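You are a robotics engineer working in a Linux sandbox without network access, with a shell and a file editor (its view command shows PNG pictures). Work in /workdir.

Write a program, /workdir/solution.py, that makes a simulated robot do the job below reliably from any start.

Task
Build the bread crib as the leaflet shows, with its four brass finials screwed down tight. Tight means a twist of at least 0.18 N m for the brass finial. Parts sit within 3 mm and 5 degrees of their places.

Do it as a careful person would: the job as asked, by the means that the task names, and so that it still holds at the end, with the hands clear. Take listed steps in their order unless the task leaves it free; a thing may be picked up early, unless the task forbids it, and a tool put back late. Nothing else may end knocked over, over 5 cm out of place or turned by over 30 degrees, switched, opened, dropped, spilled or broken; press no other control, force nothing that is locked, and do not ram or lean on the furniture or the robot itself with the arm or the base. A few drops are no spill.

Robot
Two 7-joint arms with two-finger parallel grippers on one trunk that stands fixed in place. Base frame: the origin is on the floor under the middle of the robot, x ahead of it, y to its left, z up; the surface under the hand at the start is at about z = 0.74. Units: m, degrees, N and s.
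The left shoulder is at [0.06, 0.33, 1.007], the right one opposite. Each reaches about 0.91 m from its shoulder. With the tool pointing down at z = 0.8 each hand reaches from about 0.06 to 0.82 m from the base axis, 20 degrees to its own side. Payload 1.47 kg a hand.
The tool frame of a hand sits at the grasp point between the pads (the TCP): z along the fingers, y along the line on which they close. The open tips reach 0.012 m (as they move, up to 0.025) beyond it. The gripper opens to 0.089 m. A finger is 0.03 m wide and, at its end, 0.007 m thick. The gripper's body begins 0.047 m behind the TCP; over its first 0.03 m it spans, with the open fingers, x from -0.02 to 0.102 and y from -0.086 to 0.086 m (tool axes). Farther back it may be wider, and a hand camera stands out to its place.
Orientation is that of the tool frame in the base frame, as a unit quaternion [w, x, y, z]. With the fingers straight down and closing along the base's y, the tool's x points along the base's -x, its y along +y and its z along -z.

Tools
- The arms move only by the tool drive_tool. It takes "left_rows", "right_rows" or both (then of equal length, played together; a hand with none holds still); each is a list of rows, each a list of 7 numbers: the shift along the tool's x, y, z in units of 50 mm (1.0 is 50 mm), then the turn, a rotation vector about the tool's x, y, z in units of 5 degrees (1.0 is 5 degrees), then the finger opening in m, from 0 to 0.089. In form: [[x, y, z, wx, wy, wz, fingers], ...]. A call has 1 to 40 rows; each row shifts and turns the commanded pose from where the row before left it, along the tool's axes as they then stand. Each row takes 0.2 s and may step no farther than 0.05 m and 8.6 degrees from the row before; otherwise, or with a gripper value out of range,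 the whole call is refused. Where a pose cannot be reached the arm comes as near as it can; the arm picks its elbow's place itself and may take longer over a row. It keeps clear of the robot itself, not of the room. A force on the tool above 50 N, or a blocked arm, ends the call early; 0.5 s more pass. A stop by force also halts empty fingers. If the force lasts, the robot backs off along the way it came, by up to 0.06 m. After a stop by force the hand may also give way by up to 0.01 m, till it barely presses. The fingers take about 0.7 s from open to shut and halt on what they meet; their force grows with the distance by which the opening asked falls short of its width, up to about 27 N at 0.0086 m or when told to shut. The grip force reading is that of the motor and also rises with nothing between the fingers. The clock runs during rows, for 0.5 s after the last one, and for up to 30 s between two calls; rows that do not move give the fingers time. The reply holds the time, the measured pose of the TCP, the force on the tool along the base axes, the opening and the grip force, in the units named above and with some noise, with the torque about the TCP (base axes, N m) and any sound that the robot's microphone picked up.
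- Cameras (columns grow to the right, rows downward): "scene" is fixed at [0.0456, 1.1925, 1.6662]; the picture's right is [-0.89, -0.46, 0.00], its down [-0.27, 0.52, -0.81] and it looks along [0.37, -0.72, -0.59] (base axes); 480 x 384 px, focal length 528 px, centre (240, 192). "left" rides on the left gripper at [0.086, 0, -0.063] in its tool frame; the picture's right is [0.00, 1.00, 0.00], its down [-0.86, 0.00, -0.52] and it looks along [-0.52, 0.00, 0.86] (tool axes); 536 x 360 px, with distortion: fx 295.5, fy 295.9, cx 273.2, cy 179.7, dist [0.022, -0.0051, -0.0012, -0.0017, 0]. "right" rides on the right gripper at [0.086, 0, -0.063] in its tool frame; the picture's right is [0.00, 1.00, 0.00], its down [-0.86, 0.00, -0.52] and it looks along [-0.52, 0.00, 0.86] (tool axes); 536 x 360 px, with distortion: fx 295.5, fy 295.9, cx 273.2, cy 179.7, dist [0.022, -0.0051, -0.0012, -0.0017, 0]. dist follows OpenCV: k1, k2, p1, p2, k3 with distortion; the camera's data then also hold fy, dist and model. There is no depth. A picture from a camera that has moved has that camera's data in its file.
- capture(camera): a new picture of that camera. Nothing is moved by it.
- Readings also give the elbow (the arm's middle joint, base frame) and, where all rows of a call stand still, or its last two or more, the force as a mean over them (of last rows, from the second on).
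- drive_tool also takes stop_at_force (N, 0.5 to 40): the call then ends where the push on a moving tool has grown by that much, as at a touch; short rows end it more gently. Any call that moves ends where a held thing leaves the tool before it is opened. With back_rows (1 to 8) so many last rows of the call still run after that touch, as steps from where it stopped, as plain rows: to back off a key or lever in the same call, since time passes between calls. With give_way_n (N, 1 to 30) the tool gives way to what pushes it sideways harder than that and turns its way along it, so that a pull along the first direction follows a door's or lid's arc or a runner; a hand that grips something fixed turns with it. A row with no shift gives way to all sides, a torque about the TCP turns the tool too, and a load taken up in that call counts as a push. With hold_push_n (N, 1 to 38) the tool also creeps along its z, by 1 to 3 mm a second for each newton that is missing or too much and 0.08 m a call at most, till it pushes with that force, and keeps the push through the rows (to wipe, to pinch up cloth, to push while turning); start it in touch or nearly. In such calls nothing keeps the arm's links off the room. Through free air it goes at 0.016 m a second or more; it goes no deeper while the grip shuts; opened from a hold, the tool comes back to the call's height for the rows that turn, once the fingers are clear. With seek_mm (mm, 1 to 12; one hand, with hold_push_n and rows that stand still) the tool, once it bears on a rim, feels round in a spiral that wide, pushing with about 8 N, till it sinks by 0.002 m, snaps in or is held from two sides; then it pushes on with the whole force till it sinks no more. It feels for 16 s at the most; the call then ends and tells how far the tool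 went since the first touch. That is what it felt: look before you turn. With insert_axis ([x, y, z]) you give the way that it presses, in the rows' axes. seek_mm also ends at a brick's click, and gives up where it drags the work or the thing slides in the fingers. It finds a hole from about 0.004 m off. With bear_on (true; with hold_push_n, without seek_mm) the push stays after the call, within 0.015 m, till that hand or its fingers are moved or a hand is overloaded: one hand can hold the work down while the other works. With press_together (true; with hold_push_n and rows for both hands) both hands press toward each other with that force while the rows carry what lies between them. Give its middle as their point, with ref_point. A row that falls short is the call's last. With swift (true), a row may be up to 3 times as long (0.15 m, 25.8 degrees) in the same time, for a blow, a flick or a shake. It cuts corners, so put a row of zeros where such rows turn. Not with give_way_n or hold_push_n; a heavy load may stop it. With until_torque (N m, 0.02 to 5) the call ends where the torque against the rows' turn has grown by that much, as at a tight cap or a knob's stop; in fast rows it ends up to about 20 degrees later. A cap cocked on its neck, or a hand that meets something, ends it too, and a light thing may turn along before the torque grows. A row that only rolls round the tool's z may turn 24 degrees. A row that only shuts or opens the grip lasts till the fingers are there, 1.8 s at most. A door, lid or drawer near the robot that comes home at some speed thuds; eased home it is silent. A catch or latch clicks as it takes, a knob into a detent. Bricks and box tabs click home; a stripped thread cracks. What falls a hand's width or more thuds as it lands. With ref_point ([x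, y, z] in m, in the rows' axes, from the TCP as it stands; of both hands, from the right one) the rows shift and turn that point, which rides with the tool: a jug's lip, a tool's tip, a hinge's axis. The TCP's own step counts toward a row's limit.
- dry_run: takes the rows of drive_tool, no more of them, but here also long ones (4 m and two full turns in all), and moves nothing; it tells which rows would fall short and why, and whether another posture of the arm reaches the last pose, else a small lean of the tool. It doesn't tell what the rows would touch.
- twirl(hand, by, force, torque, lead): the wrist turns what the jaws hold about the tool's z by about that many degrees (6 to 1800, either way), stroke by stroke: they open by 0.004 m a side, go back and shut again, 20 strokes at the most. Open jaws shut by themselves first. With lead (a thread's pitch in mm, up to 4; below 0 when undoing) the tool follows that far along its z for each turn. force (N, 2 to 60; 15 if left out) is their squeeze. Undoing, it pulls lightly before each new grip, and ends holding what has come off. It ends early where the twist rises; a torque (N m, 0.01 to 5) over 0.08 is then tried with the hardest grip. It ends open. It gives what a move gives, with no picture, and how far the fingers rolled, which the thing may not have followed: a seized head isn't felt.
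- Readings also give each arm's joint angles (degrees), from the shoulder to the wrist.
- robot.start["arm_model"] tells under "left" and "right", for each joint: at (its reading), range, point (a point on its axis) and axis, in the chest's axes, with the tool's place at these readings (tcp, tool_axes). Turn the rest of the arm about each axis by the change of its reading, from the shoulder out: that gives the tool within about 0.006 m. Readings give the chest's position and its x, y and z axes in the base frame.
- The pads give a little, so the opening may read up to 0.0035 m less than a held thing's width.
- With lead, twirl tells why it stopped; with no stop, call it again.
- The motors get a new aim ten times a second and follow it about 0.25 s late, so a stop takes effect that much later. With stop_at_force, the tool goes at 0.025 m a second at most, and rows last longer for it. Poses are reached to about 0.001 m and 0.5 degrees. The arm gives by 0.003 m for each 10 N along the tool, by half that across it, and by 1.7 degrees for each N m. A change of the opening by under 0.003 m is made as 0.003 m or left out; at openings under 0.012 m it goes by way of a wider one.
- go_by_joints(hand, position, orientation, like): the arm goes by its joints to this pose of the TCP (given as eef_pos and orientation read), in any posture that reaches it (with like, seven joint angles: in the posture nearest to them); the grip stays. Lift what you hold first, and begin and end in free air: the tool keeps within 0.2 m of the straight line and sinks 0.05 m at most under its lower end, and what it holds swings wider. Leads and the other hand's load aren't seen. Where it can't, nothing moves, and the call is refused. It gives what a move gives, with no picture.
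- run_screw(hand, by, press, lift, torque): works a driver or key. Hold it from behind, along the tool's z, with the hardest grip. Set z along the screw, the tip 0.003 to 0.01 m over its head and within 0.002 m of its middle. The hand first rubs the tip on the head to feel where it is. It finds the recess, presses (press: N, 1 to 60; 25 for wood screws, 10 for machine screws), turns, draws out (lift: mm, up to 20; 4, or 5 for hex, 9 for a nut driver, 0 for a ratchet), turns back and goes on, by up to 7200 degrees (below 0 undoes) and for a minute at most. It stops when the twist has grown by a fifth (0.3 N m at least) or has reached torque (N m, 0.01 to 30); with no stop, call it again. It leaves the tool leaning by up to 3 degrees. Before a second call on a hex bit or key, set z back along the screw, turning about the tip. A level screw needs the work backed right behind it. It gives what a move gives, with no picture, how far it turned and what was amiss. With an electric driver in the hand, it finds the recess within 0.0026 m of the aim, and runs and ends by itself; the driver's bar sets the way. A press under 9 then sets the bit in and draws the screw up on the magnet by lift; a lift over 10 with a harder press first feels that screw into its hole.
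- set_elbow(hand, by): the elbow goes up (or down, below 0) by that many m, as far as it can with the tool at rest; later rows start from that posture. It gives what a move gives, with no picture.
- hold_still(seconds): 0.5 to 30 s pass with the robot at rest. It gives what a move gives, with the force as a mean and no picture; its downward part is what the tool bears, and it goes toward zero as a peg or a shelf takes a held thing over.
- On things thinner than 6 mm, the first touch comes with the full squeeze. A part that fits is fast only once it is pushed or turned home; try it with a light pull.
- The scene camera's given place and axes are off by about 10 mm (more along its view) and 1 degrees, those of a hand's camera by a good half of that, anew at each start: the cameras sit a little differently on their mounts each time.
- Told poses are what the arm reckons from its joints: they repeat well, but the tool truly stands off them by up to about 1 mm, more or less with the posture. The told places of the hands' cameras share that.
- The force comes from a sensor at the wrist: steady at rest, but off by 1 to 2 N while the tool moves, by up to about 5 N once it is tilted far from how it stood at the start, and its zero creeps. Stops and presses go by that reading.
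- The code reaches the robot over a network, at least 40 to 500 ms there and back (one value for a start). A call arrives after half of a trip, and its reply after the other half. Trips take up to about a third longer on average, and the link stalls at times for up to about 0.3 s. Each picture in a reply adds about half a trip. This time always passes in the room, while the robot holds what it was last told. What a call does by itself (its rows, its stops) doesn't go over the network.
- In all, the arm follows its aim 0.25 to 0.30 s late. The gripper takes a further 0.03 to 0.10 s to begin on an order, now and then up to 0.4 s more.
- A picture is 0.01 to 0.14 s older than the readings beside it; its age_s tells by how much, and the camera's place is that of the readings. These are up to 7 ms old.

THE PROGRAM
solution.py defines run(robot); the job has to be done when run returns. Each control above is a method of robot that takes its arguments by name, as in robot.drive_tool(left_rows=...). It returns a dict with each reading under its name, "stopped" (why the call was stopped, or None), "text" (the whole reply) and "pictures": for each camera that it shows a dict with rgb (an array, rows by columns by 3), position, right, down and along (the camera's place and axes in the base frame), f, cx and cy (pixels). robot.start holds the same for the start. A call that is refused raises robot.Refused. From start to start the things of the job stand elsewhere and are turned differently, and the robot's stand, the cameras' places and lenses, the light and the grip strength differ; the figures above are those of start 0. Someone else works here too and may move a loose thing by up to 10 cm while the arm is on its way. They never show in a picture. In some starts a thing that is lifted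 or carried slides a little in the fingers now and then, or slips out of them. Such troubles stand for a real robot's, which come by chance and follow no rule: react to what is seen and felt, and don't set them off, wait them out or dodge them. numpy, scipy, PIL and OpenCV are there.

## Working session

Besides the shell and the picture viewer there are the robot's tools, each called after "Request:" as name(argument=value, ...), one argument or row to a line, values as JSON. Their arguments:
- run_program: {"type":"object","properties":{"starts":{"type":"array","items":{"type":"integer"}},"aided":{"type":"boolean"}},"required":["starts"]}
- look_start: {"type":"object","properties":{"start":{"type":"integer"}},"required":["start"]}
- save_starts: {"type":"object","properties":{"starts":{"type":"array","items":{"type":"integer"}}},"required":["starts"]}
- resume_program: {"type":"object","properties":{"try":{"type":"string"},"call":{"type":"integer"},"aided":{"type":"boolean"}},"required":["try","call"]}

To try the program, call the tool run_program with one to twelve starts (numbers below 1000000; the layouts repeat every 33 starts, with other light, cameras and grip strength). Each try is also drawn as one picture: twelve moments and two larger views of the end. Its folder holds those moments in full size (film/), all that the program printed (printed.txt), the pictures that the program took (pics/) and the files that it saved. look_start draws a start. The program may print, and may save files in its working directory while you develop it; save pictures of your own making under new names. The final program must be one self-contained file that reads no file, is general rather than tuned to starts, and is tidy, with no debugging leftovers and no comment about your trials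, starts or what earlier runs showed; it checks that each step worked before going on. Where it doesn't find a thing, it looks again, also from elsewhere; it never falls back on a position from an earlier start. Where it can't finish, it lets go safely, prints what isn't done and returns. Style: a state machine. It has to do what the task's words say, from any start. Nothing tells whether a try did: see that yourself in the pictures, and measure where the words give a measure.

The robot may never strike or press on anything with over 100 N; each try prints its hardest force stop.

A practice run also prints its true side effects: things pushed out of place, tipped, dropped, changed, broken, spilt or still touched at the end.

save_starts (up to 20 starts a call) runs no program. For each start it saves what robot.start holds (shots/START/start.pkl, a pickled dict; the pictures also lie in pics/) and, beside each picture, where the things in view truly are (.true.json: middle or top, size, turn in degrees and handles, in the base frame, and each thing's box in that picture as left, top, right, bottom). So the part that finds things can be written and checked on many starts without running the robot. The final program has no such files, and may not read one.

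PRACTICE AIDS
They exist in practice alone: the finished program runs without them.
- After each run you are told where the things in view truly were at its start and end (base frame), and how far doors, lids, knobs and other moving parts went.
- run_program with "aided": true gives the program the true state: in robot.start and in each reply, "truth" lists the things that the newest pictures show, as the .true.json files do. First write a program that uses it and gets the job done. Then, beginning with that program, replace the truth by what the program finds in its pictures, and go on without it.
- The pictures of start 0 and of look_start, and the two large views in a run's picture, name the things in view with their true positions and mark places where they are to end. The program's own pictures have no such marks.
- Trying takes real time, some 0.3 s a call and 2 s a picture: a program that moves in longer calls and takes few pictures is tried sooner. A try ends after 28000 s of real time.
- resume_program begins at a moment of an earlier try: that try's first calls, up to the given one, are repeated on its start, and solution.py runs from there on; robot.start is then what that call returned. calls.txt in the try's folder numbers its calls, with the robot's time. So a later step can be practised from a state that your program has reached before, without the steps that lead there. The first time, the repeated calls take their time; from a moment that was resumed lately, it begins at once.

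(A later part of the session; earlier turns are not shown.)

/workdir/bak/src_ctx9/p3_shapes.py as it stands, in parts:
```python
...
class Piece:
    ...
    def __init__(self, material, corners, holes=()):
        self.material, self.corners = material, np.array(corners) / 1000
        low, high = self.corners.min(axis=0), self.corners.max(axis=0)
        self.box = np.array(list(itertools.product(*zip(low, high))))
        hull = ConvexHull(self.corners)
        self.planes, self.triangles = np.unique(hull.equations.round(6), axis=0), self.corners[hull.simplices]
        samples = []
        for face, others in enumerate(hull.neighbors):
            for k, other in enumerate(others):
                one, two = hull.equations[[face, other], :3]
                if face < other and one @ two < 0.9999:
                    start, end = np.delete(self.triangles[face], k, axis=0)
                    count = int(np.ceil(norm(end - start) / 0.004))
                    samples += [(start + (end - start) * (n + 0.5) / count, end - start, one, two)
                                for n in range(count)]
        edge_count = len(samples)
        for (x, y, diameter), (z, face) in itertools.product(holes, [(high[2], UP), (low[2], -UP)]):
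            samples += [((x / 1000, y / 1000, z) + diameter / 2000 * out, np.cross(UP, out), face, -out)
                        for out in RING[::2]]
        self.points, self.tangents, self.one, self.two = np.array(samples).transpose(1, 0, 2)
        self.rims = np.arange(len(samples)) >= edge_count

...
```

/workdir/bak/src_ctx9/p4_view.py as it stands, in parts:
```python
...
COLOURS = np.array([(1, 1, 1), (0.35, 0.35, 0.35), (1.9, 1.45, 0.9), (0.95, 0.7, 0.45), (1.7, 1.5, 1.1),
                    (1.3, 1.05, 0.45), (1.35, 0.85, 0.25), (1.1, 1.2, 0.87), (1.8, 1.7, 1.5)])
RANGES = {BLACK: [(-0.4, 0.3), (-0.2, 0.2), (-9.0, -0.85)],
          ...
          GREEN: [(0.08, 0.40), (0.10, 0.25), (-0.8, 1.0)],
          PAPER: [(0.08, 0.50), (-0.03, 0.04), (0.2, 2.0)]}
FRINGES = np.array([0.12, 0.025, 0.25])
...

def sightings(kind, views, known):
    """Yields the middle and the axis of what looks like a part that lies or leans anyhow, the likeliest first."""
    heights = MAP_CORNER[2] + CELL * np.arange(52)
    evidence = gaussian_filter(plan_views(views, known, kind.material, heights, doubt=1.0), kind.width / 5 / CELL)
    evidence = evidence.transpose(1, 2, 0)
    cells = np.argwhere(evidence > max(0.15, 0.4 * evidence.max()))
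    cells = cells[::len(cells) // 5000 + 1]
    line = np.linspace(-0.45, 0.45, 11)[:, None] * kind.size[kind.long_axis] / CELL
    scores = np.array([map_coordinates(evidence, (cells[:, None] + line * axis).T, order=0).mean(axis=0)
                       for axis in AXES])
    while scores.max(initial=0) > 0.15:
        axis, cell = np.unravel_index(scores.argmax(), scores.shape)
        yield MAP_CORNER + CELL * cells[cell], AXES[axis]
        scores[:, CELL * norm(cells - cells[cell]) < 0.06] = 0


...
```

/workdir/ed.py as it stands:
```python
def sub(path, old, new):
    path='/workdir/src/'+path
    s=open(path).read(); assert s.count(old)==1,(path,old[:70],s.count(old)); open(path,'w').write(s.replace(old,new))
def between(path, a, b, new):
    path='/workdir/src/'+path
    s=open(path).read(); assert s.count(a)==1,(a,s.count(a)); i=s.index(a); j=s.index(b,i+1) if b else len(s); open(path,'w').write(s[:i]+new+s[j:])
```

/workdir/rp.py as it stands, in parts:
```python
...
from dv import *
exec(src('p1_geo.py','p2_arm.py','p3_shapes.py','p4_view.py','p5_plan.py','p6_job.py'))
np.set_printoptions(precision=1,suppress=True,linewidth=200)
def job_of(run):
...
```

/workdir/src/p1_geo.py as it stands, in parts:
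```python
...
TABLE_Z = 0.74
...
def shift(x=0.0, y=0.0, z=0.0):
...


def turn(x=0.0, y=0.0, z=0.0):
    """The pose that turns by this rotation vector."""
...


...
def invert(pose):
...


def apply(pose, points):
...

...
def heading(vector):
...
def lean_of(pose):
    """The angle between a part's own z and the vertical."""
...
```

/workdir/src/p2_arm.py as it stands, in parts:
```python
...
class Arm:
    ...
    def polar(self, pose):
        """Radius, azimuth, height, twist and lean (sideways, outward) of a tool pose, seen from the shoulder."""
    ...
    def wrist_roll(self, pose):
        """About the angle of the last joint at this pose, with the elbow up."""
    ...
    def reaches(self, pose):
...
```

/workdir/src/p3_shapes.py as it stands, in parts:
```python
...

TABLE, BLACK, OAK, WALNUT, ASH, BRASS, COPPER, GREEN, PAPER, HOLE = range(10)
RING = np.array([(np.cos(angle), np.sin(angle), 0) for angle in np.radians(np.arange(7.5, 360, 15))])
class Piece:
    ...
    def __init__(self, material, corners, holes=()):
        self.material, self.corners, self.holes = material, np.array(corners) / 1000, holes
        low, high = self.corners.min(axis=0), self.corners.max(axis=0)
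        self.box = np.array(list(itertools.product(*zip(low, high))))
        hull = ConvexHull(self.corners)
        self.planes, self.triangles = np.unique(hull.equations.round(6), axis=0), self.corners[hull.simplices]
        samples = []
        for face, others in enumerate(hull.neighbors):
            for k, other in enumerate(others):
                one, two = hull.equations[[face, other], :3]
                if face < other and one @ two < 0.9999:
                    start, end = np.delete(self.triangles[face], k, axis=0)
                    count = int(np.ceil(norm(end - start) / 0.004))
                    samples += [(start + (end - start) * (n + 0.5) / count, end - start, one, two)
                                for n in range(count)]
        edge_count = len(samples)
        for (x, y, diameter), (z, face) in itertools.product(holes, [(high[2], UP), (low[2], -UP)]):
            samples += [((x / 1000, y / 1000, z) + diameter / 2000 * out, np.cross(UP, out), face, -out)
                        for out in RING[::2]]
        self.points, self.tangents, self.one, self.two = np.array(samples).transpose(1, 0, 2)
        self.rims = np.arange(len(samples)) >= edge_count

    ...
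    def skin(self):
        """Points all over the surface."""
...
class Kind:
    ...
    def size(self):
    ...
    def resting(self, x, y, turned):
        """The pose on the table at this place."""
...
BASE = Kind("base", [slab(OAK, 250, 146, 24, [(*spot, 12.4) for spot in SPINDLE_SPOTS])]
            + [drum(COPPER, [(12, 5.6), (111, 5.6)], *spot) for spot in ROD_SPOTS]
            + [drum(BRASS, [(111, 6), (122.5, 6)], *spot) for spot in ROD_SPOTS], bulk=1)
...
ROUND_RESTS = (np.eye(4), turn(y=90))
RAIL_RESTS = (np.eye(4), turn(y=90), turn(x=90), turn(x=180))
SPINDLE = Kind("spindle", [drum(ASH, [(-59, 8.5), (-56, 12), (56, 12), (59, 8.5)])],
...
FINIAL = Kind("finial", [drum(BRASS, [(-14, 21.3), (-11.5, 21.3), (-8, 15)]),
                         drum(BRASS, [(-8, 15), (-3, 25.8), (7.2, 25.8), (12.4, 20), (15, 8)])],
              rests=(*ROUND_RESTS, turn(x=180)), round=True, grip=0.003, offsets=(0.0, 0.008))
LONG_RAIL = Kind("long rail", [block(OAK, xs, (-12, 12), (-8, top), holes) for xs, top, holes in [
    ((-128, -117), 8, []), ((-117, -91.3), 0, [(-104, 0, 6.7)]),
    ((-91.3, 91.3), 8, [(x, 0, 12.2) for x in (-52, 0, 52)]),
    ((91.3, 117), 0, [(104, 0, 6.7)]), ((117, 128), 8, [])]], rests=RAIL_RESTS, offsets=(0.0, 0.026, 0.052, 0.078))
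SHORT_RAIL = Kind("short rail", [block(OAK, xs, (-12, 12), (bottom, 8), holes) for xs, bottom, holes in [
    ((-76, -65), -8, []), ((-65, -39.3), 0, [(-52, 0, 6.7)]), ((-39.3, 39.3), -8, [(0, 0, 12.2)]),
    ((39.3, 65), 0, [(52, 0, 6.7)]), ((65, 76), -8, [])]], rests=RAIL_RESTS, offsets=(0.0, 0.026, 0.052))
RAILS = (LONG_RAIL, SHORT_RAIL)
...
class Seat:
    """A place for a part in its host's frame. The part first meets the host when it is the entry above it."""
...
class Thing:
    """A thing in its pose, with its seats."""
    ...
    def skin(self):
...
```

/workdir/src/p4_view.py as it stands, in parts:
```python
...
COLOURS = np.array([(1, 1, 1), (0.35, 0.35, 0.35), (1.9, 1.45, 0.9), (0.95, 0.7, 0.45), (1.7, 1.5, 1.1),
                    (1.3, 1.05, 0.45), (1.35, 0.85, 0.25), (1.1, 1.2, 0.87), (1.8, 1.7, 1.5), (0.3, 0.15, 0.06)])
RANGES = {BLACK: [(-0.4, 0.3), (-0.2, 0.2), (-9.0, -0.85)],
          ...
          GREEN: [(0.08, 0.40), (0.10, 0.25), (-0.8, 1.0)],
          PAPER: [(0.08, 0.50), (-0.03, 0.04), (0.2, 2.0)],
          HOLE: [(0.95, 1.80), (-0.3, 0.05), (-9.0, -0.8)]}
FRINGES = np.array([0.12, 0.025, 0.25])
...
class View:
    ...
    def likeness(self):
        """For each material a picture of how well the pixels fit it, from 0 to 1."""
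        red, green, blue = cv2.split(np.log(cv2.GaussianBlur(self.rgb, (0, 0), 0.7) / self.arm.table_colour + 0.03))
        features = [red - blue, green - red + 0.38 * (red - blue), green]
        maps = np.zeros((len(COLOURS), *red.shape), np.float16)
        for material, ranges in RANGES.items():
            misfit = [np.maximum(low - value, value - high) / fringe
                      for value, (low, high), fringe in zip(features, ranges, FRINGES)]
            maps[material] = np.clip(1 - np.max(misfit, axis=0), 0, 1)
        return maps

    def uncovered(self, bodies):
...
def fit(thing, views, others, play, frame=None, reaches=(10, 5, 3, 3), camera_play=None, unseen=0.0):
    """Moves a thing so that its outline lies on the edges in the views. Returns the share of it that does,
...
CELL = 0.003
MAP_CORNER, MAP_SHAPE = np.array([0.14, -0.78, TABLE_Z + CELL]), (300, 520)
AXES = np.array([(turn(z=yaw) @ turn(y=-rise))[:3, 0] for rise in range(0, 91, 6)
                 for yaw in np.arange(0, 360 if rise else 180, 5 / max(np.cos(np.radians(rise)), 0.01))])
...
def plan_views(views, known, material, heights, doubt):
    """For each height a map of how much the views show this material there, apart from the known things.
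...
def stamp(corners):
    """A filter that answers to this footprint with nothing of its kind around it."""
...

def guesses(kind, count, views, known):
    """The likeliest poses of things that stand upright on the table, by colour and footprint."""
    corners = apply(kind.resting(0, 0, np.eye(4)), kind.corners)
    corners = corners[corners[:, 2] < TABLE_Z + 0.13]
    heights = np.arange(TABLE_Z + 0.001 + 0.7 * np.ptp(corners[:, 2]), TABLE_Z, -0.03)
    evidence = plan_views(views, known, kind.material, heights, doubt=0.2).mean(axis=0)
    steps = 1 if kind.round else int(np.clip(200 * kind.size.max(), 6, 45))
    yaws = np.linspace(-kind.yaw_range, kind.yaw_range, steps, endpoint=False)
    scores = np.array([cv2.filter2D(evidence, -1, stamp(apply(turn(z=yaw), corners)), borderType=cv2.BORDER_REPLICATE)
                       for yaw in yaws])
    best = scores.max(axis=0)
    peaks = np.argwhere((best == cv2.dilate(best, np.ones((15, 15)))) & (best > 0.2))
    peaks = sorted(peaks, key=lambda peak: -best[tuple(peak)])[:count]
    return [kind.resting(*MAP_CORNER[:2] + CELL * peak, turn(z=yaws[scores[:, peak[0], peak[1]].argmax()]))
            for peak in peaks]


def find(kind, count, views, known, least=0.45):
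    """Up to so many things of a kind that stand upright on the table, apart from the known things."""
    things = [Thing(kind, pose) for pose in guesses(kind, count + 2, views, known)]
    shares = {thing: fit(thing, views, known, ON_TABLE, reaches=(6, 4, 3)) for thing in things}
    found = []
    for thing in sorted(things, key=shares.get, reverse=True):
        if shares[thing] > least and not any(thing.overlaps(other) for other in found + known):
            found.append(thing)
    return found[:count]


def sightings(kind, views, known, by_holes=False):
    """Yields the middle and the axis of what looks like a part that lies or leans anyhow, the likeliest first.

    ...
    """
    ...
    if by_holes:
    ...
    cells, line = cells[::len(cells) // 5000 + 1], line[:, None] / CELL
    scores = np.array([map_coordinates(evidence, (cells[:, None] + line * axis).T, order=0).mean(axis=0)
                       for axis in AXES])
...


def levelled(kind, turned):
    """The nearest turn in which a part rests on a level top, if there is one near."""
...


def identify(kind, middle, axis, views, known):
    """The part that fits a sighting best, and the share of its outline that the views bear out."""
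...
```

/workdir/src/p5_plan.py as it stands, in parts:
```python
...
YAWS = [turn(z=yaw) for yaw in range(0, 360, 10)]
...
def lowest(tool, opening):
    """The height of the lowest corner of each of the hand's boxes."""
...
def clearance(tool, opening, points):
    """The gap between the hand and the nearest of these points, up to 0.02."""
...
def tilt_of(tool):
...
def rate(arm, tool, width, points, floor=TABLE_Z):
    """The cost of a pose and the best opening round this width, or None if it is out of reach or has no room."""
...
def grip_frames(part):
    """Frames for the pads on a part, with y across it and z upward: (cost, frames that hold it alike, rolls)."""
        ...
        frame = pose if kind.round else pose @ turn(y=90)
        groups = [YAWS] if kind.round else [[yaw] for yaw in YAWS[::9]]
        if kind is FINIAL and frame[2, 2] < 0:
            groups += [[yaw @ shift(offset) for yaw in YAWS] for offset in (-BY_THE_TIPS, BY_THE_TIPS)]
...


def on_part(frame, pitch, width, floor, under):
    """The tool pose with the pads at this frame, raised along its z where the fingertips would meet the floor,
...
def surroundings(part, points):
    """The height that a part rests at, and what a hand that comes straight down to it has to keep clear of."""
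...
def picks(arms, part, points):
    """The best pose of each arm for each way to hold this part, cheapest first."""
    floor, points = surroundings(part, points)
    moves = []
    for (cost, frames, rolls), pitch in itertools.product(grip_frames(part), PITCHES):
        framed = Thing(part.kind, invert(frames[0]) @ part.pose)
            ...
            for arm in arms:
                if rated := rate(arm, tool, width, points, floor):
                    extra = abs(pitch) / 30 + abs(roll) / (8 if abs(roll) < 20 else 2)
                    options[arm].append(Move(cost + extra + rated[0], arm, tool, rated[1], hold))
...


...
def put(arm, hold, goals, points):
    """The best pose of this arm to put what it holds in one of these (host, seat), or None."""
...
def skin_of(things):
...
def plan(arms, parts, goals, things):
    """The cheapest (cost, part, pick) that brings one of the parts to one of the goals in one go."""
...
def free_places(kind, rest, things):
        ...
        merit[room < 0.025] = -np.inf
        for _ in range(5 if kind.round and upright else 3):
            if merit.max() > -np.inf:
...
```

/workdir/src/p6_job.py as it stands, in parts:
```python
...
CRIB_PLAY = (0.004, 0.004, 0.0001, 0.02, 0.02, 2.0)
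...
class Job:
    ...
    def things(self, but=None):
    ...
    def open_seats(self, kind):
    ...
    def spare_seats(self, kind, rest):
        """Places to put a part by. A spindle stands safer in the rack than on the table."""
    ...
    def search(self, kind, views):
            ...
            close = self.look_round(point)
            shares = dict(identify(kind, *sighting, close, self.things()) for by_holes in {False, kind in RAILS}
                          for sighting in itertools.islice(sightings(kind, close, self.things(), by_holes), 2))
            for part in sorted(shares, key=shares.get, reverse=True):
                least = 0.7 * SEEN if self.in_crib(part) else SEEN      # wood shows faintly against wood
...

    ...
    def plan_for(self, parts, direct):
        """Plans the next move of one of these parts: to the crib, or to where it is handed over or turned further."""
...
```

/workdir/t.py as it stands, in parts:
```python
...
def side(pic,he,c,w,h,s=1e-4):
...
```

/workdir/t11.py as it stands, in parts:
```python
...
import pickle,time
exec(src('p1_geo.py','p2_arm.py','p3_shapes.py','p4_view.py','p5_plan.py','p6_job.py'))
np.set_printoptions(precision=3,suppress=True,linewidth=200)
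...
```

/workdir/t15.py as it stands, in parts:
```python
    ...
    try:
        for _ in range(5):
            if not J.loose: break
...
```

View /workdir/view/a.png

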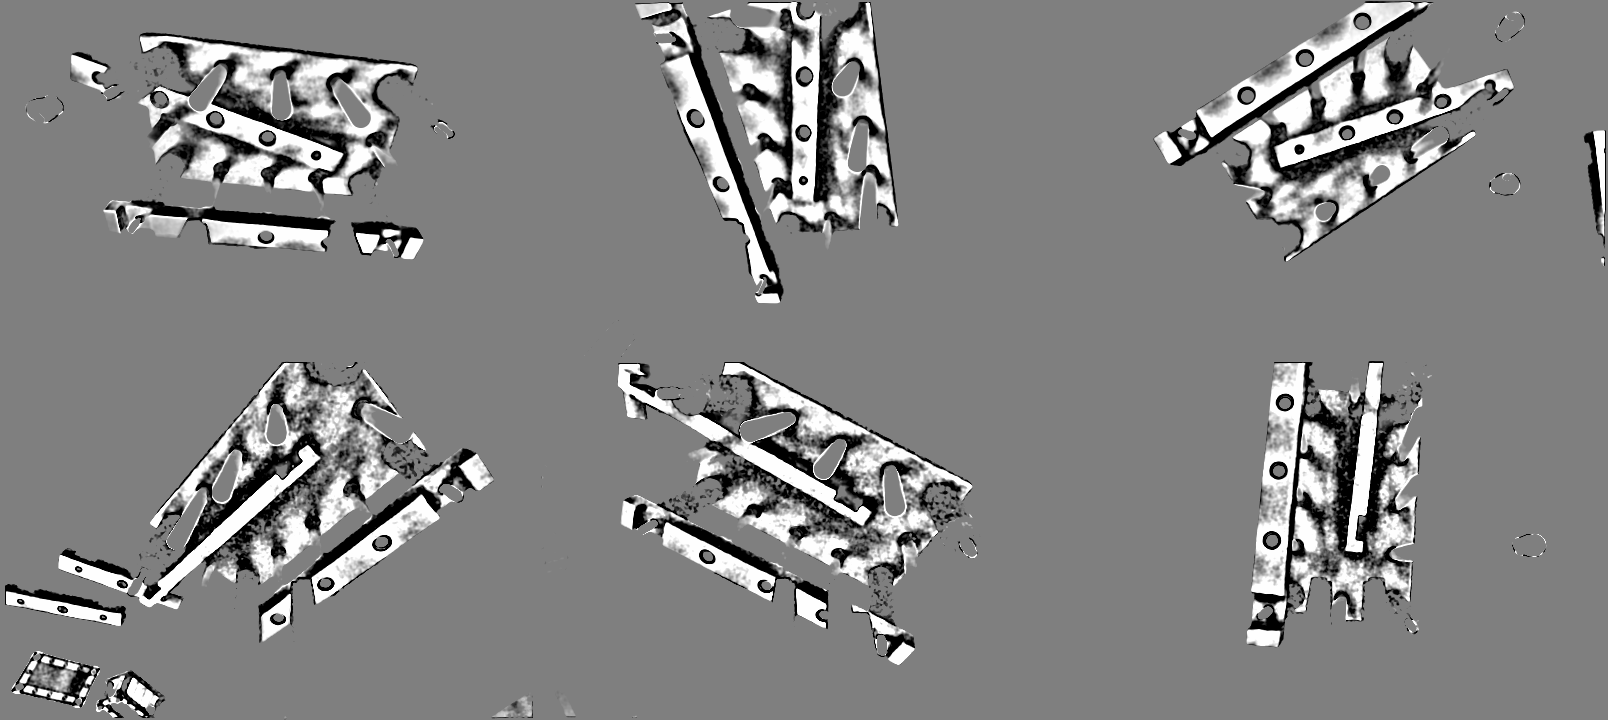

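```bash
cd /workdir && cat > e.py <<'EOF'
from ed import *
sub('p3_shapes.py','GREEN, PAPER, HOLE = range(10)','GREEN, PAPER, RELIEF = range(10)')
sub('p3_shapes.py','''        self.material, self.corners, self.holes = material, np.array(corners) / 1000, holes
''','''        self.material, self.corners = material, np.array(corners) / 1000
''')
sub('p4_view.py','(1.1, 1.2, 0.87), (1.8, 1.7, 1.5), (0.3, 0.15, 0.06)])','(1.1, 1.2, 0.87), (1.8, 1.7, 1.5)])')
sub('p4_view.py','''          PAPER: [(0.08, 0.50), (-0.03, 0.04), (0.2, 2.0)],
          HOLE: [(0.95, 1.80), (-0.3, 0.05), (-9.0, -0.8)]}''','''          PAPER: [(0.08, 0.50), (-0.03, 0.04), (0.2, 2.0)]}''')
sub('p4_view.py','''        """For each material a picture of how well the pixels fit it, from 0 to 1."""
''','''        """For each material a picture of how well the pixels fit it, from 0 to 1; and last one of how much
        the oak is lighter or darker than the oak around it, from -1 to 1."""
''')
sub('p4_view.py','maps = np.zeros((len(COLOURS), *red.shape), np.float16)','maps = np.zeros((RELIEF + 1, *red.shape), np.float32)')
sub('p4_view.py','''        return maps
''','''        around = cv2.GaussianBlur(maps[OAK, ..., None] * np.dstack([green, np.ones_like(green)]), (0, 0), SIG)
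        maps[RELIEF] = maps[OAK] * np.clip((green - around[..., 0] / (around[..., 1] + 1e-6)) / GAIN, -1, 1)
        return maps.astype(np.float16)
''')
between('p4_view.py','def guesses(','def find(','''def matches(thing, evidence, count):
    """The poses, shifted and turned about the vertical, in which a thing's footprint best matches a map."""
    kind, corners = thing.kind, thing.corners()
    steps = 1 if kind.round else int(np.clip(200 * kind.size.max(), 6, 45))
    yaws = [turn(z=yaw) for yaw in np.linspace(-kind.yaw_range, kind.yaw_range, steps, endpoint=False)]
    scores = np.array([cv2.filter2D(evidence, -1, stamp(apply(yaw, corners[corners[:, 2] < MAP_TOP])),
                                    borderType=cv2.BORDER_REPLICATE) for yaw in yaws])
    best = scores.max(axis=0)
    peaks = np.argwhere((best == cv2.dilate(best, np.ones((15, 15)))) & (best > 0.2))
    return [shift(*MAP_CORNER[:2] + CELL * peak) @ yaws[scores[:, peak[0], peak[1]].argmax()] @ thing.pose
            for peak in sorted(peaks, key=lambda peak: -best[tuple(peak)])[:count]]


def guesses(kind, count, views, known):
    """The likeliest poses of things that stand upright on the table, by colour and footprint."""
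    thing = Thing(kind, kind.resting(0, 0, np.eye(4)))
    top = max(height for height in thing.corners()[:, 2] if height < MAP_TOP)
    heights = np.arange(TABLE_Z + 0.001 + 0.7 * (top - TABLE_Z), TABLE_Z, -0.03)
    return matches(thing, plan_views(views, known, kind.material, heights, doubt=0.2).mean(axis=0), count)


''')
sub('p4_view.py','''MAP_CORNER, MAP_SHAPE = np.array([0.14, -0.78, TABLE_Z + CELL]), (300, 520)
''','''MAP_CORNER, MAP_SHAPE, MAP_TOP = np.array([0.14, -0.78, TABLE_Z + CELL]), (300, 520), TABLE_Z + 0.158
''')
between('p4_view.py','def sightings(','    scores = np.array([map_coordinates','''def sightings(kind, views, known):
    """Yields the middle and the axis of what looks like a part that lies or leans anyhow, the likeliest first."""
    heights = np.arange(MAP_CORNER[2], MAP_TOP, CELL)
    evidence = gaussian_filter(plan_views(views, known, kind.material, heights, doubt=1.0), kind.width / 5 / CELL)
    evidence = evidence.transpose(1, 2, 0)
    cells = np.argwhere(evidence > max(0.15, 0.4 * evidence.max()))
    cells = cells[::len(cells) // 5000 + 1]
    line = np.linspace(-0.45, 0.45, 11)[:, None] * kind.size[kind.long_axis] / CELL
''')
sub('p4_view.py','def levelled(','''def sightings_on_base(kind, views, known):
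    """Yields the same for a rail that lies on the base, flat or on its side, where only its shade sets it off."""
    for rest in (np.eye(4), turn(x=90)) if kind in RAILS else ():
        rail = Thing(kind, shift(z=BASE.size[2]) @ kind.resting(0, 0, rest))
        for pose in matches(rail, plan_views(views, known, RELIEF, [rail.corners()[:, 2].max()], doubt=1.0)[0], 1):
            yield pose[:3, 3], pose[:3, 0]


def levelled(''')
sub('p6_job.py','''            shares = dict(identify(kind, *sighting, close, self.things()) for by_holes in {False, kind in RAILS}
                          for sighting in itertools.islice(sightings(kind, close, self.things(), by_holes), 2))
''','''            shares = dict(identify(kind, *sighting, close, self.things()) for sighting in [
                *itertools.islice(sightings(kind, close, self.things()), 2), *sightings_on_base(kind, close, self.things())])
''')
EOF
python e.py; cat > t29.py <<'EOF'
from rp import *
import rp
for run,lasts,k in (('032_start78',(288,314,378),13),('033_start113',(342,367,442),13)):
    rp.SIG,rp.GAIN=9,0.06
    job,rec,view,caps=job_of(run)
    for s in job.seats[:12]+[job.seats[k]]: s.filled=True
    job.loose=[p for p in job.loose if p.kind in (SHORT_RAIL,FINIAL)]
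    for rp.SIG,rp.GAIN in ((9,0.06),(16,0.1),(25,0.1)):
      for last in lasts:
        vs=[view(i) for i in [c for c in caps if c<=last][-5:]]
        print(run,rp.SIG,last,round(fit(job.crib,vs,[],CRIB_PLAY),2),end=' ')
        for m,a in sightings_on_base(LONG_RAIL,vs,job.things()):
            p,sh=identify(LONG_RAIL,m,a,vs,job.things())
            print('|',m*1000,round(heading(a)),'->',p.pose[:3,3]*1000,round(lean_of(p.pose)),round(heading(p.pose[:3,0])),round(sh,2),end='')
        print()
EOF
python t29.py
```

```text
032_start78 9 288 0.75 | [539. -36. 772.] -34 -> [532.3 -29.7 772.1] 180 -34 1.01| [521. -24. 776.] -34 -> [532.3 -29.8 772.2] 180 -34 1.01
032_start78 9 314 0.74 | [539. -36. 772.] -34 -> [531.6 -29.7 772.3] 180 -33 0.89| [536. -36. 776.] -34 -> [531.7 -29.7 772.3] 180 -33 0.9
032_start78 9 378 0.74 | [539. -36. 772.] -34 -> [531.5 -29.6 772.3] 180 -33 0.9| [536. -36. 776.] -34 -> [531.5 -29.6 772.3] 180 -33 0.9
032_start78 16 288 0.75 | [512. -18. 772.] -34 -> [509.2 -12.9 769.3] 90 -32 0.34| [521. -24. 776.] -34 -> [532.3 -29.7 772.1] 180 -34 1.0
032_start78 16 314 0.74 | [539. -36. 772.] -34 -> [531.6 -29.7 772.3] 180 -33 0.88| [536. -36. 776.] -34 -> [531.6 -29.6 772.3] 180 -33 0.88
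032_start78 16 378 0.73 | [539. -36. 772.] -34 -> [531.5 -29.6 772.3] 180 -33 0.9| [536. -36. 776.] -34 -> [531.5 -29.6 772.3] 180 -33 0.9
032_start78 25 288 0.75 | [539. -36. 772.] -34 -> [532.3 -29.7 772.1] 180 -34 1.01| [524. -27. 776.] -34 -> [532.3 -29.7 772.1] 180 -34 1.01
032_start78 25 314 0.74 | [539. -36. 772.] -34 -> [531.6 -29.7 772.3] 180 -33 0.88| [536. -36. 776.] -34 -> [531.6 -29.7 772.3] 180 -33 0.9
032_start78 25 378 0.73 | [539. -36. 772.] -34 -> [531.5 -29.6 772.3] 180 -33 0.9| [536. -36. 776.] -34 -> [531.5 -29.6 772.3] 180 -33 0.91
033_start113 9 342 0.65 | [587. 183. 772.] -18 -> [586.8 180.8 778. ] 90 -21 0.42| [590. 180. 776.] -22 -> [586.8 180.7 778. ] 90 -21 0.42
033_start113 9 367 0.74 | [629. 168. 772.] -18 -> [620.9 168.  778. ] 90 -21 0.81| [584. 183. 776.] -22 -> [587.8 180.1 778. ] 90 -20 0.38
033_start113 9 442 0.75 | [626. 168. 772.] -18 -> [620.9 168.1 778. ] 90 -21 0.82| [626. 165. 776.] -22 -> [620.9 168.1 778. ] 90 -21 0.82
033_start113 16 342 0.65 | [593. 180. 772.] -18 -> [586.8 180.7 778. ] 90 -21 0.42| [599. 177. 776.] -22 -> [600.7 175.3 778. ] 90 -21 0.22
033_start113 16 367 0.73 | [629. 168. 772.] -18 -> [620.9 168.  778. ] 90 -21 0.81| [590. 180. 776.] -22 -> [586.9 180.4 778. ] 90 -20 0.33
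033_start113 16 442 0.75 | [629. 168. 772.] -18 -> [620.9 168.1 778. ] 90 -21 0.82| [623. 168. 776.] -22 -> [620.9 168.1 778. ] 90 -21 0.82
033_start113 25 342 0.65 | [587. 183. 772.] -18 -> [586.8 180.8 778. ] 90 -21 0.45| [599. 177. 776.] -22 -> [600.6 175.3 778. ] 90 -21 0.24
033_start113 25 367 0.74 | [629. 168. 772.] -18 -> [621. 168. 778.] 90 -21 0.83| [584. 183. 776.] -22 -> [587.8 180.1 778. ] 90 -20 0.38
033_start113 25 442 0.75 | [629. 168. 772.] -18 -> [620.9 168.1 778. ] 90 -21 0.82| [623. 168. 776.] -22 -> [620.9 168.1 778. ] 90 -21 0.82
```

```bash
cd /workdir && python - <<'EOF'
from ed import *
sub('p4_view.py','(0, 0), SIG)','(0, 0), 9)')
sub('p4_view.py','/ GAIN,','/ 0.06,')
EOF
python tr.py 033_start101 392 416 "short" | cut -c1-200; grep -h "fit  base" runs/03[0-3]*/log.txt runs/02[89]*/log.txt | awk '{print $5}' | sort -n | awk '{a[NR]=$1} END{for(i=1;i<=25;i++) printf "%s ",a[i]; print NR}'; cat > t30.py <<'EOF'
from t28 import *
job,rec,view,caps=job_of('033_start105')
k=max((14,15),key=lambda i:(job.crib.pose@job.seats[i].pose)[1,3])
for s in job.seats[:14]+[job.seats[k]]: s.filled=s.fast=True
part=Thing(SHORT_RAIL,shift(.4218,-.003,.748)@turn(z=90)@turn(x=180))
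job.loose=[p for p in job.loose if p.kind is FINIAL]+[part]
print([(t.kind.name,t.pose[:2,3]*1000) for t in job.things()])
kind=SHORT_RAIL;things=job.things(but=part);onward=job.open_seats(kind)
for m in picks(job.arms,part,skin_of(job.things())):
    if tilt_of(m.tool)>35: print(m.arm.side[0],round(m.cost,1),round(tilt_of(m.tool)),(m.hold[:3,3]*1000).round(),end=';')
for rest in kind.rests:
    spare=job.spare_seats(kind,rest);print()
    for host,seat in spare:
        seat.cost+=1.5+plan(job.arms,[Thing(kind,host.pose@seat.pose)],onward,things)[0]
        print((seat.pose[:2,3]*100).round(),round(heading(seat.pose[:3,1])),round(seat.cost,1),round(plan(job.arms,[part],[(host,Seat(kind,seat.pose))],things)[0],1),end='; ')
    onward=onward+[(h,s) for h,s in spare if s.cost<np.inf]
EOF
python t30.py
```

```text
392 cap right [('t rail', 504.0, 44.0, 856.0, 0, -3)]
393 drive_tool right 40 0.044 t1205.3 [769.2 -97.6 770.4] w 0.0428 F [-0.8, -0.2, 1.1] stopped in row 40 (right hand): the force on the t
394 drive_tool right 1 0.0 t1206.8 [769.5 -97.4 771. ] w 0.024 F [-0.3, -0.3, 1.5] 
395 cap right [('t rail', 504.0, 44.0, 856.0, 0, -3)]
396 drive_tool right 33 0.0 t1214.8 [512.2 252.4 939.3] w 0.024 F [-0.3, -0.2, -0.3] 
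397 cap right [('t rail', 504.0, 44.0, 856.0, 0, -3)]
398 drive_tool right 9 0.0 t1218.0 [512.4 251.5 905.1] w 0.024 F [-0.5, -0.3, -0.2] 
399 cap right [('t rail', 504.0, 44.0, 856.0, 0, -3)]
400 drive_tool right 27 0.0 t1221.7 [511.7 252.1 900.4] w 0.024 F [-0.6, 0.0, -0.3] stopped in row 10 (right hand): the force on the t
401 drive_tool right 3 0 t1240.3 [511.2 252.  884. ] w 0.024 F [-0.9, -1.3, 8.2] 
402 drive_tool right 11 0.0 t1242.4 [510.  252.7 884.4] w 0.024 F [-0.4, 0.0, 0.9] stopped in row 6 (right hand): the force on the to
403 drive_tool right 5 0.0 t1244.2 [510.3 252.9 939.2] w 0.024 F [-0.5, -0.1, -0.4] 
404 cap right [('t rail', 508.0, 44.0, 856.0, 0, -3)]
405 drive_tool right 9 0.0 t1247.5 [513.1 251.3 904.2] w 0.024 F [-0.5, -0.2, -0.3] 
406 cap right [('t rail', 508.0, 44.0, 856.0, 0, -3)]
407 drive_tool right 27 0.0 t1253.3 [513.3 252.4 884.7] w 0.024 F [-0.5, -0.4, 1.0] stopped in row 21 (right hand): the force on the t
408 drive_tool right 3 0 t1263.0 [511.8 249.4 883.9] w 0.024 F [-0.5, 0.3, 1.2] stopped in row 3 (right hand): it sank and bears a
409 drive_tool right 12 0.0 t1265.2 [511.9 251.1 884.1] w 0.024 F [-0.9, 1.8, 0.4] stopped in row 7 (right hand): the force on the to
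410 drive_tool right 5 0.0 t1267.1 [512.2 249.6 938.7] w 0.024 F [-0.5, -0.1, -0.4] 
411 cap right [('t rail', 507.0, 44.0, 856.0, 0, -3)]
412 drive_tool right 9 0.0 t1270.4 [515.  252.1 903.8] w 0.024 F [-0.4, -0.3, -0.5] 
413 cap right [('t rail', 507.0, 44.0, 856.0, 0, -3)]
414 drive_tool right 27 0.0 t1275.5 [514.  252.4 885.6] w 0.024 F [-2.5, 0.7, 0.3] stopped in row 17 (right hand): the force on the t
415 drive_tool right 3 0 t1292.9 [516.3 252.  883.2] w 0.024 F [-0.9, -0.6, 7.8] 
416 drive_tool right 12 0.0 t1295.0 [516.  251.5 883.5] w 0.024 F [-0.4, -0.5, 0.6] stopped in row 6 (right hand): the force on the to
0.00 0.00 0.01 0.02 0.02 0.02 0.02 0.02 0.03 0.03 0.03 0.16 0.37 0.41 0.42 0.42 0.42 0.43 0.43 0.43 0.43 0.43 0.43 0.43 0.43 3196
[('base', array([595.,  -0.])), ('leaflet', array([901.7, -27.5])), ('rack', array([590.3, 280.6])), ('finial', array([ 656. , -179.2])), ('finial', array([ 599.2, -324.4])), ('finial', array([ 523. , -161.8])), ('finial', array([ 474.2, -290.4])), ('short rail', array([421.8,  -3. ]))]

[36. 18.] 90 2.4 inf; [ 34. -18.] 90 2.3 inf; [38. 34.] 90 2.3 inf; [34. 14.] 135 2.3 inf; [ 34. -22.] 135 2.3 inf; [40. 28.] 135 2.3 inf; [32.  0.] 180 2.4 inf; [32. 16.] 180 2.3 inf; [ 32. -18.] 180 2.4 inf; [ 34. -14.] -135 2.3 inf; [38. 22.] -135 2.4 inf; [ 32. -30.] -135 2.4 inf; 
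[32.  0.] 90 inf inf; [44. 18.] 90 inf inf; [ 42. -18.] 90 inf inf; [44. 18.] 135 inf inf; [ 32. -10.] 135 inf inf; [32.  6.] 135 inf inf; [42. 16.] 180 inf inf; [32.  0.] 180 inf inf; [ 40. -18.] 180 inf inf; [44. 18.] -135 inf inf; [ 40. -18.] -135 inf inf; [32.  0.] -135 inf inf; [32.  0.] -90 inf inf; [44. 18.] -90 inf inf; [ 42. -18.] -90 inf inf; [44. 18.] -45 inf inf; [ 32. -10.] -45 inf 10.2; [32.  6.] -45 inf inf; [42. 16.] 0 inf inf; [32.  0.] 0 inf inf; [ 40. -18.] 0 inf inf; [44. 18.] 45 inf 8.1; [ 40. -18.] 45 inf inf; [32.  0.] 45 inf inf; 
[38. 18.] 90 inf inf; [ 34. -18.] 90 inf inf; [38. 34.] 90 inf inf; [34. 14.] 135 inf inf; [ 36. -22.] 135 inf inf; [40. 28.] 135 inf inf; [32.  0.] 180 inf inf; [ 32. -16.] 180 inf inf; [32. 16.] 180 inf inf; [ 34. -14.] -135 inf inf; [40. 22.] -135 inf inf; [ 34. -30.] -135 inf inf; [38. 18.] -90 inf inf; [ 34. -18.] -90 inf inf; [38. 34.] -90 inf inf; [34. 14.] -45 inf inf; [ 36. -22.] -45 inf inf; [40. 28.] -45 inf inf; [32.  0.] 0 inf inf; [ 32. -16.] 0 inf inf; [32. 16.] 0 inf inf; [ 34. -14.] 45 inf inf; [38. 22.] 45 inf inf; [ 34. -30.] 45 inf inf; 
[36. 18.] -90 inf 0.4; [ 34. -18.] -90 inf 0.5; [38. 34.] -90 inf 0.4; [34. 14.] -45 inf 0.5; [ 34. -22.] -45 inf 0.5; [40. 28.] -45 inf 0.5; [32.  0.] 0 inf 0.5; [32. 16.] 0 inf 0.5; [ 32. -18.] 0 inf 0.5; [ 34. -14.] 45 inf 0.4; [38. 22.] 45 inf 0.4; [ 32. -30.] 45 inf 0.4; 
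```

```bash
cd /workdir && python - <<'EOF'
from ed import *
sub('p5_plan.py','for _ in range(5 if kind.round and upright else 3):','for _ in range(7):')
EOF
sed -i 's/^        print((seat.pose/        c=plan(job.arms,[part],[(host,Seat(kind,seat.pose))],things)[0]\n        if rest is not kind.rests[0] and (seat.cost<99 or 1<c<99): print((seat.pose/' t30.py; time python t30.py
```

```text
[('base', array([595.,  -0.])), ('leaflet', array([901.7, -27.5])), ('rack', array([590.3, 280.6])), ('finial', array([ 656. , -179.2])), ('finial', array([ 599.2, -324.4])), ('finial', array([ 523. , -161.8])), ('finial', array([ 474.2, -290.4])), ('short rail', array([421.8,  -3. ]))]


[32. 28.] -135 inf 7.8; [ 32. -10.] -45 inf 10.2; [ 38. -24.] -45 inf 10.2; [44. 18.] 45 inf 8.1; 

real	7m51.083s
user	7m47.736s
sys	0m0.472s
```

```bash
cd /workdir && cat > t31.py <<'EOF'
from t28 import *
job,rec,view,caps=job_of('033_start105')
k=max((14,15),key=lambda i:(job.crib.pose@job.seats[i].pose)[1,3])
for s in job.seats[:14]+[job.seats[k]]: s.filled=s.fast=True
part=Thing(SHORT_RAIL,shift(.4218,-.003,.748)@turn(z=90)@turn(x=180))
job.loose=[p for p in job.loose if p.kind is FINIAL]+[part]
if __name__=='__main__':
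  floor,points=surroundings(part,skin_of(job.things()))
  for cost,frames,rolls in grip_frames(part):
    if cost: continue
    for pitch in (30,-30,45,-45,60,-60):
        framed=Thing(part.kind,invert(frames[0])@part.pose);w,u=framed.width,framed.corners()[:,2].min()
        tool=on_part(frames[0],pitch,w,floor,u)
        print(pitch,tool[:3,3]*1000,[(a.reaches(tool),a.polar(tool)[3].round(),round(a.wrist_roll(tool))) for a in job.arms],round(clearance(tool,w+.02,points)*1000,1),(lowest(tool,w+.02)-floor)*1000)
EOF
python t31.py
```

```text
30 [421.8   3.5 770.3] [(np.False_, np.float64(132.0), 48), (np.True_, np.float64(47.0), 26)] 10.0 [  3.4  11.4  38.6  50.6  56.7  53.5  14.6  97.8 114.7]
-30 [421.8  -9.5 770.3] [(False, np.float64(133.0), 154), (np.False_, np.float64(48.0), 133)] 10.0 [  3.4  11.4  38.6  50.6  56.7  53.5  73.6  67.8 114.7]
45 [421.8   6.2 769.1] [(np.False_, np.float64(132.0), 19), (np.True_, np.float64(47.0), 23)] 10.0 [  3.2   8.9  30.5  39.7  44.6  37.6 -19.   84.2  78.6]
-45 [421.8 -12.2 769.1] [(False, np.float64(133.0), 157), (False, np.float64(49.0), 161)] 10.0 [ 3.2  8.9 30.5 39.7 44.6 37.6 64.4 41.8 78.6]
60 [421.8   8.3 766.1] [(np.False_, np.float64(132.0), 4), (np.True_, np.float64(47.0), 23)] 0.3 [  3.    5.9  20.5  26.2  29.7  19.2 -51.1  65.1  37.3]
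-60 [421.8 -14.3 766.1] [(False, np.float64(134.0), 157), (False, np.float64(49.0), 176)] 2.4 [ 3.   5.9 20.5 26.2 29.7 19.2 51.1 13.1 37.3]
30 [421.8  -9.5 770.3] [(np.True_, np.float64(-47.0), -26), (np.False_, np.float64(-132.0), -47)] 10.0 [  3.4  11.4  38.6  50.6  56.7  53.5  14.6  97.8 114.7]
-30 [421.8   3.5 770.3] [(np.False_, np.float64(-48.0), -132), (False, np.float64(-133.0), -154)] 10.0 [  3.4  11.4  38.6  50.6  56.7  53.5  73.6  67.8 114.7]
45 [421.8 -12.2 769.1] [(np.True_, np.float64(-47.0), -23), (np.False_, np.float64(-131.0), -19)] 10.0 [  3.2   8.9  30.5  39.7  44.6  37.6 -19.   84.2  78.6]
-45 [421.8   6.2 769.1] [(False, np.float64(-48.0), -161), (False, np.float64(-133.0), -157)] 10.0 [ 3.2  8.9 30.5 39.7 44.6 37.6 64.4 41.8 78.6]
60 [421.8 -14.3 766.1] [(np.True_, np.float64(-46.0), -23), (np.False_, np.float64(-131.0), -4)] -1.0 [  3.    5.9  20.5  26.2  29.7  19.2 -51.1  65.1  37.3]
-60 [421.8   8.3 766.1] [(False, np.float64(-48.0), -176), (False, np.float64(-133.0), -157)] 3.3 [ 3.   5.9 20.5 26.2 29.7 19.2 51.1 13.1 37.3]
```

```bash
cd /workdir && grep -h -B12 "!! .*\(left the\|leaves\|slipp\|not in the fingers\)" runs/0[2-3]*/log.txt | grep -o "fit held [a-z]* *r*\|!!.*" | awk '/^fit/{k=$3} /^!!/{print k}' | sort | uniq -c; cat > e.py <<'EOF'
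from ed import *
sub('p5_plan.py','for _ in range(7):','for _ in range(5):')
sub('p3_shapes.py','RAIL_RESTS = (np.eye(4), turn(y=90), turn(x=90), turn(x=180))',
 'RAIL_RESTS = (np.eye(4), turn(y=90), turn(y=90), turn(x=90), turn(x=180))   # stood on end, it is turned round once')
sub('p5_plan.py','''        groups = [YAWS] if kind.round else [[yaw] for yaw in YAWS[::9]]
''','''        groups = [YAWS] if kind.round else [[yaw @ shift(z=up)] for yaw in YAWS[::9] for up in (0, kind.offsets[-1])]
''')
sub('p5_plan.py','''    floor, points = surroundings(part, points)
    moves = []
''','''    others = surroundings(part, points[KDTree(part.skin()).query(points, distance_upper_bound=0.004)[0] > 0.004])[1]
    floor, points = surroundings(part, points)
    moves = []
''')
sub('p5_plan.py','''                if rated := rate(arm, tool, width, points, floor):
                    extra''','''                if (rated := rate(arm, tool, width, points, floor)) and clearance(tool, width, others) > 0.001:
                    extra''')
sub('p5_plan.py','''    """The best pose of each arm for each way to hold this part, cheapest first."""''',
'''    """The best pose of each arm for each way to hold this part and nothing with it, cheapest first."""''')
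EOF
python e.py; cat > t32.py <<'EOF'
# chains of moves that turn a rail over
from t28 import *
run,kind,roll=sys.argv[1],dict(l=LONG_RAIL,s=SHORT_RAIL)[sys.argv[2]],int(sys.argv[3])
job,rec,view,caps=job_of(run)
for s in job.seats[:13 if kind is LONG_RAIL else 15]: s.filled=s.fast=True
part=[p for p in job.loose if p.kind is kind][0]
part.pose=kind.resting(*part.pose[:2,3],turn(z=heading(part.pose[:3,0]))@turn(x=roll))
job.loose=[p for p in job.loose if p.kind is FINIAL or (p.kind is SHORT_RAIL and kind is LONG_RAIL)]+[part]
out=f'{run} {kind.name} {roll}: '
for step in range(8):
    t=time.time();job.plan_for([part],True)
    if not job.move: out+=f'NONE {time.time()-t:.0f}s';break
    m=job.move;job.loose.remove(part);p=put(m.arm,m.hold,job.goals,skin_of(job.things()))
    host,seat=p.goal;part=Thing(kind,host.pose@seat.pose);job.loose.append(part)
    out+=f'{m.arm.side[0]} {tilt_of(m.tool):.0f}>{tilt_of(p.tool):.0f} {(part.pose[:2,3]*100).round()} lean {lean_of(part.pose):.0f} c{m.cost+p.cost:.0f} {time.time()-t:.0f}s | '
    if host is job.crib: break
print(out)
EOF
nproc; export OMP_NUM_THREADS=1; for a in "033_start105 s 180" "033_start113 l 90" "033_start78 l 180" "033_start120 s 90"; do python t32.py $a & done; wait
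```

```text
     10 finial
      7 long
      9 post
      3 short
     10 spindle
2
033_start120 short rail 90: NONE 1s
033_start78 long rail 180: l 45>45 [32. 30.] lean 90 c19 85s | l 60>30 [50.  5.] lean 0 c9 38s | 
033_start105 short rail 180: r 60>30 [ 34. -30.] lean 90 c22 90s | l 60>30 [ 60. -10.] lean 0 c9 43s | 
033_start113 long rail 90: l 12>0 [ 48. -20.] lean 90 c22 257s | l 30>60 [36. -2.] lean 90 c18 52s | l 60>30 [57. 26.] lean 0 c9 26s | 
```

```bash
cd /workdir && python t32.py 033_start120 s 0; grep -l worlds.pkl *.py; ls -lt t*.py | head -30 | awk '{print $9}' | tr '\n' ' '; cat mkw.py; cat $(grep -l worlds.pkl t*.py | xargs ls -t | head -1); grep -- "-> .* short" runs/033_start120/log.txt | cut -c1-140
```

```text
033_start120 short rail 0: r 20>10 [42.  0.] lean 0 c12 29s | r 0>0 [65. -2.] lean 0 c1 2s | 
mkw.py
t11.py
t9.py
t32.py t31.py t30.py t29.py t28.py t27.py t26.py t25.py t24.py t23.py t22.py t21.py t20.py t19.py t18.py t17.py t16.py t15.py t11.py t14.py t13.py t12.py tr.py t9.py t10.py t4.py t8.py t7.py t6.py t5.py # worlds for layouts 12..32 from the saved truth, filled up from the first survey of a logged run
from dv import *
import json,pickle,glob,re
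exec(src('p1_geo.py','p2_arm.py','p3_shapes.py'))
W=pickle.load(open('worlds.pkl','rb'));W=dict(enumerate(W)) if isinstance(W,list) else W
for k in range(12):
    print(k,[(n,(p[:2,3]*1000).round().tolist(),round(heading(p[:3,0]))) for n,p in W[k][:3]])
for k in range(33):
    s=pickle.load(open(f'shots/{k}/start.pkl','rb'))
    seen={}
    for c in ['scene','left','right']:
        for t in json.load(open(f'shots/{k}/pics/000_{c}.true.json'))['things']: seen[(t['name'],tuple(t['centre']))]=t
    cnt=Counter(n for n,_ in seen)
    runs=[d for d in glob.glob('runs/0*') if int(d.split('start')[1])%33==k and os.path.exists(d+'/log.txt') and "('leaflet'" in open(d+'/log.txt').read()]
    print(k,s['left_eef_pos'],s['right_eef_pos'],np.round(s['chest position'],3),[cnt[n] for n in ('ash spindle','turned post','long rail','short rail','brass finial')],len(runs))
# offline planner test: t11.py MODE starts...   MODE: plain | stray
from dv import *
import pickle,time
exec(src('p1_geo.py','p2_arm.py','p3_shapes.py','p4_view.py','p5_plan.py','p6_job.py'))
np.set_printoptions(precision=3,suppress=True,linewidth=200)
W=pickle.load(open('worlds.pkl','rb'))
K={k.name:k for k in (BASE,RACK,LEAFLET,POST,FINIAL,LONG_RAIL,SHORT_RAIL,SPINDLE)}
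def world(k):
    r=R();r.start=pickle.load(open(f'shots/{k}/start.pkl','rb'));J=Job(r);J.surveyed=True
    T=[Thing(K[n],p) for n,p in W[k]];J.crib=T[0];J.crib.seats=J.seats;J.fixtures={LEAFLET:T[1],RACK:T[2]}
    J.loose=T[3:]+[Thing(SPINDLE,T[2].pose@s.pose) for s in rack_seats()];return J
def step(J):
    st=J.choose().__name__
    if st=='inspect': return None
    if st=='choose': return '>unseat'
    if st=='shove':
        t0=time.process_time();f=way_out(J.arms,J.part,skin_of(J.things(but=J.part)))
        if not f: raise Setback('no way')
        J.part.pose=shift(*f[1])@J.part.pose
        if not J.in_crib(J.part) and J.part.corners()[:,2].min()<.745 and J.part.kind.round and abs(J.part.pose[2,2])<.9: J.part.pose=J.part.kind.resting(*J.part.pose[:2,3],turn(z=heading(J.part.pose[:3,2]))@turn(y=90))
        return f'>shove{norm(f[1])*1000:.0f}/{f[0].cost:.1f}/{tilt_of(f[0].tool):.0f}[{time.process_time()-t0:.0f}s]'
    if st in('press','regrip'): J.seat.fast=True;return ''
    if st=='pull':
        seat=J.farthest_rod();arm=J.screwing_arm(seat);w=(arm.shoulder-(J.crib.pose@seat.pose)[:3,3])*(1,1,0);J.crib.pose=shift(*w/norm(w)*.015)@J.crib.pose;return 'pull'
    kind=J.part.kind;a=J.move;J.loose.remove(J.part);J.picks+=1
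    b=put(a.arm,a.hold,J.goals,skin_of(J.things()));host,seat=b.goal
    if host is J.crib: seat.filled=True
    else: J.loose.append(Thing(kind,host.pose@seat.pose))
    return f'{kind.name[:2]}:{a.arm.side[0]}{a.cost:.1f}+{b.cost:.1f}/{tilt_of(a.tool):.0f}/{tilt_of(b.tool):.0f}'+('' if host is J.crib else '>rack' if host.kind else f'>T{lean_of(seat.pose):.0f}')
if sys.argv[1]=='plain':
  for k in map(int,sys.argv[2:]):
    J=world(k);t0=time.process_time();out=[]
    while (s:=step(J)) is not None: out.append(s)
    print(k,len([s for s in out if s]),*[s for s in out if '>' in s or 'pull' in s or ':' in s and float(s.split('+')[0][4:])+float(s.split('+')[1].split('/')[0])>4.5],f'[{time.process_time()-t0:.0f}s]',flush=True)
elif sys.argv[1]=='real':
  for k,n,pose in [(9,0,shift(.6648,.1284,.763)@turn(z=-108)@turn(y=72))]:
    J=world(k)
    for s in sorted(J.seats[:8],key=lambda s:norm((J.crib.pose@s.pose-pose)[:2,3]))[:n]: s.filled=True
    sp=[p for p in J.loose if p.kind is SPINDLE];sp.sort(key=lambda p:-p.pose[1,3]-.1*p.pose[0,3])
    for p in sp[:n+1]: J.loose.remove(p)
    J.loose.append(Thing(SPINDLE,pose));out=[]
    try:
        while any(q.kind is SPINDLE for q in J.loose) and len(out)<30 and (s:=step(J)) is not None: out.append(s)
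    except Setback as e: out.append('STUCK '+str(e))
    print(k,*out)
else:
  kind=K[sys.argv[1].replace('_',' ')];where=sys.argv[2]
  for seed in map(int,sys.argv[3:]):
    g=np.random.default_rng(seed);J=world(seed%12)
    order=[s for s in J.seats];first=[s.kind for s in order].index(kind);n=first+g.integers(sum(s.kind is kind for s in order))
    same=[s for s in order if s.kind is kind];g.shuffle(same);order[first:first+len(same)]=same
    for s in order[:n+1]:
        J.loose.remove(next(p for p in J.loose if p.kind is s.kind));s.filled=s.fast=s is not order[n]
    others=[p for p in J.loose if p.kind is kind]
    tree=KDTree(skin_of(J.things()))
    while True:
        rest=turn(z=g.uniform(0,360))@(turn(x=180) if os.environ.get('HEAD') else kind.rests[g.integers(1,len(kind.rests))])
        if where=='table': pose=kind.resting(g.uniform(.3,.8),g.uniform(-.45,.45),rest)
        elif where=='near':
            pose=kind.resting(*apply(J.crib.pose,(g.uniform(-.2,.2),g.uniform(-.15,.15),0))[:2],rest)
            if KDTree(J.crib.skin()).query(Thing(kind,pose).skin())[0].min()>.02: continue
        elif where=='lean':
            side=g.integers(4);half=BASE.size[[0,1,0,1][side]]/2;other=BASE.size[[1,0,1,0][side]]/2
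            L=kind.size[kind.long_axis];r=kind.width/2;run=g.uniform(.55,.9)*L;a=np.degrees(np.arcsin(.024/run))
            pose=J.crib.pose@turn(z=90*side)@shift(half,g.uniform(-other,other),.012)@turn(z=g.uniform(-45,45))@turn(y=a)@shift(run-L/2,0,r+.003)@(turn(y=90) if kind.round else turn(x=90))
        else: pose=shift(z=.0241)@kind.resting(*apply(J.crib.pose,(g.uniform(-.11,.11),g.uniform(-.06,.06),0))[:2],rest)
        p=Thing(kind,pose);sk=p.skin();sk=sk[sk[:,2]>sk[:,2].min()+.004]
        if tree.query(sk)[0].min()>(.002 if where=='lean' else .0035) and (where not in('table','near') or not J.in_crib(p)): break
    J.loose.append(p);t0=time.process_time();out=[]
    try:
        while any(q.kind is kind for q in J.loose) and len(out)<30 and (s:=step(J)) is not None: out.append(s)
    except Setback as e: out.append('STUCK '+str(e))
    print(seed,n,pose[:2,3],f'lean{lean_of(pose):.0f}',*[s for s in out if '>' in s or 'ST' in s or ':' in s and float(s.split('+')[0][4:])>3],f'[{time.process_time()-t0:.0f}s]',flush=True)
[646 1744]     -> right short rail cost 2.7 open 0.044 [ 840. -288.  771.] [27.6  9.2 17.7] None cpu 1
[654 1774]     -> right short rail cost 1.8 open 0.044 [626. -27. 878.] [-34.9 -11.8  16.9] crib cpu 0
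[664 1794]     -> right short rail cost 9.1 open 0.033 [811. -80. 773.] [71.4  3.8 19.3] None cpu 21
[672 1838]     -> right short rail cost 2.9 open 0.044 [ 427. -141.  777.] [-27.4  -4.7   9. ] SPARE cpu 0
[679 1853]     -> left short rail cost 0.5 open 0.044 [ 484. -139.  767.] [48.3 -0.  -0. ] None cpu 1
[686 1883]     -> left short rail cost 0.3 open 0.044 [657. 179. 875.] [7.5 0.  0. ] crib cpu 0
```

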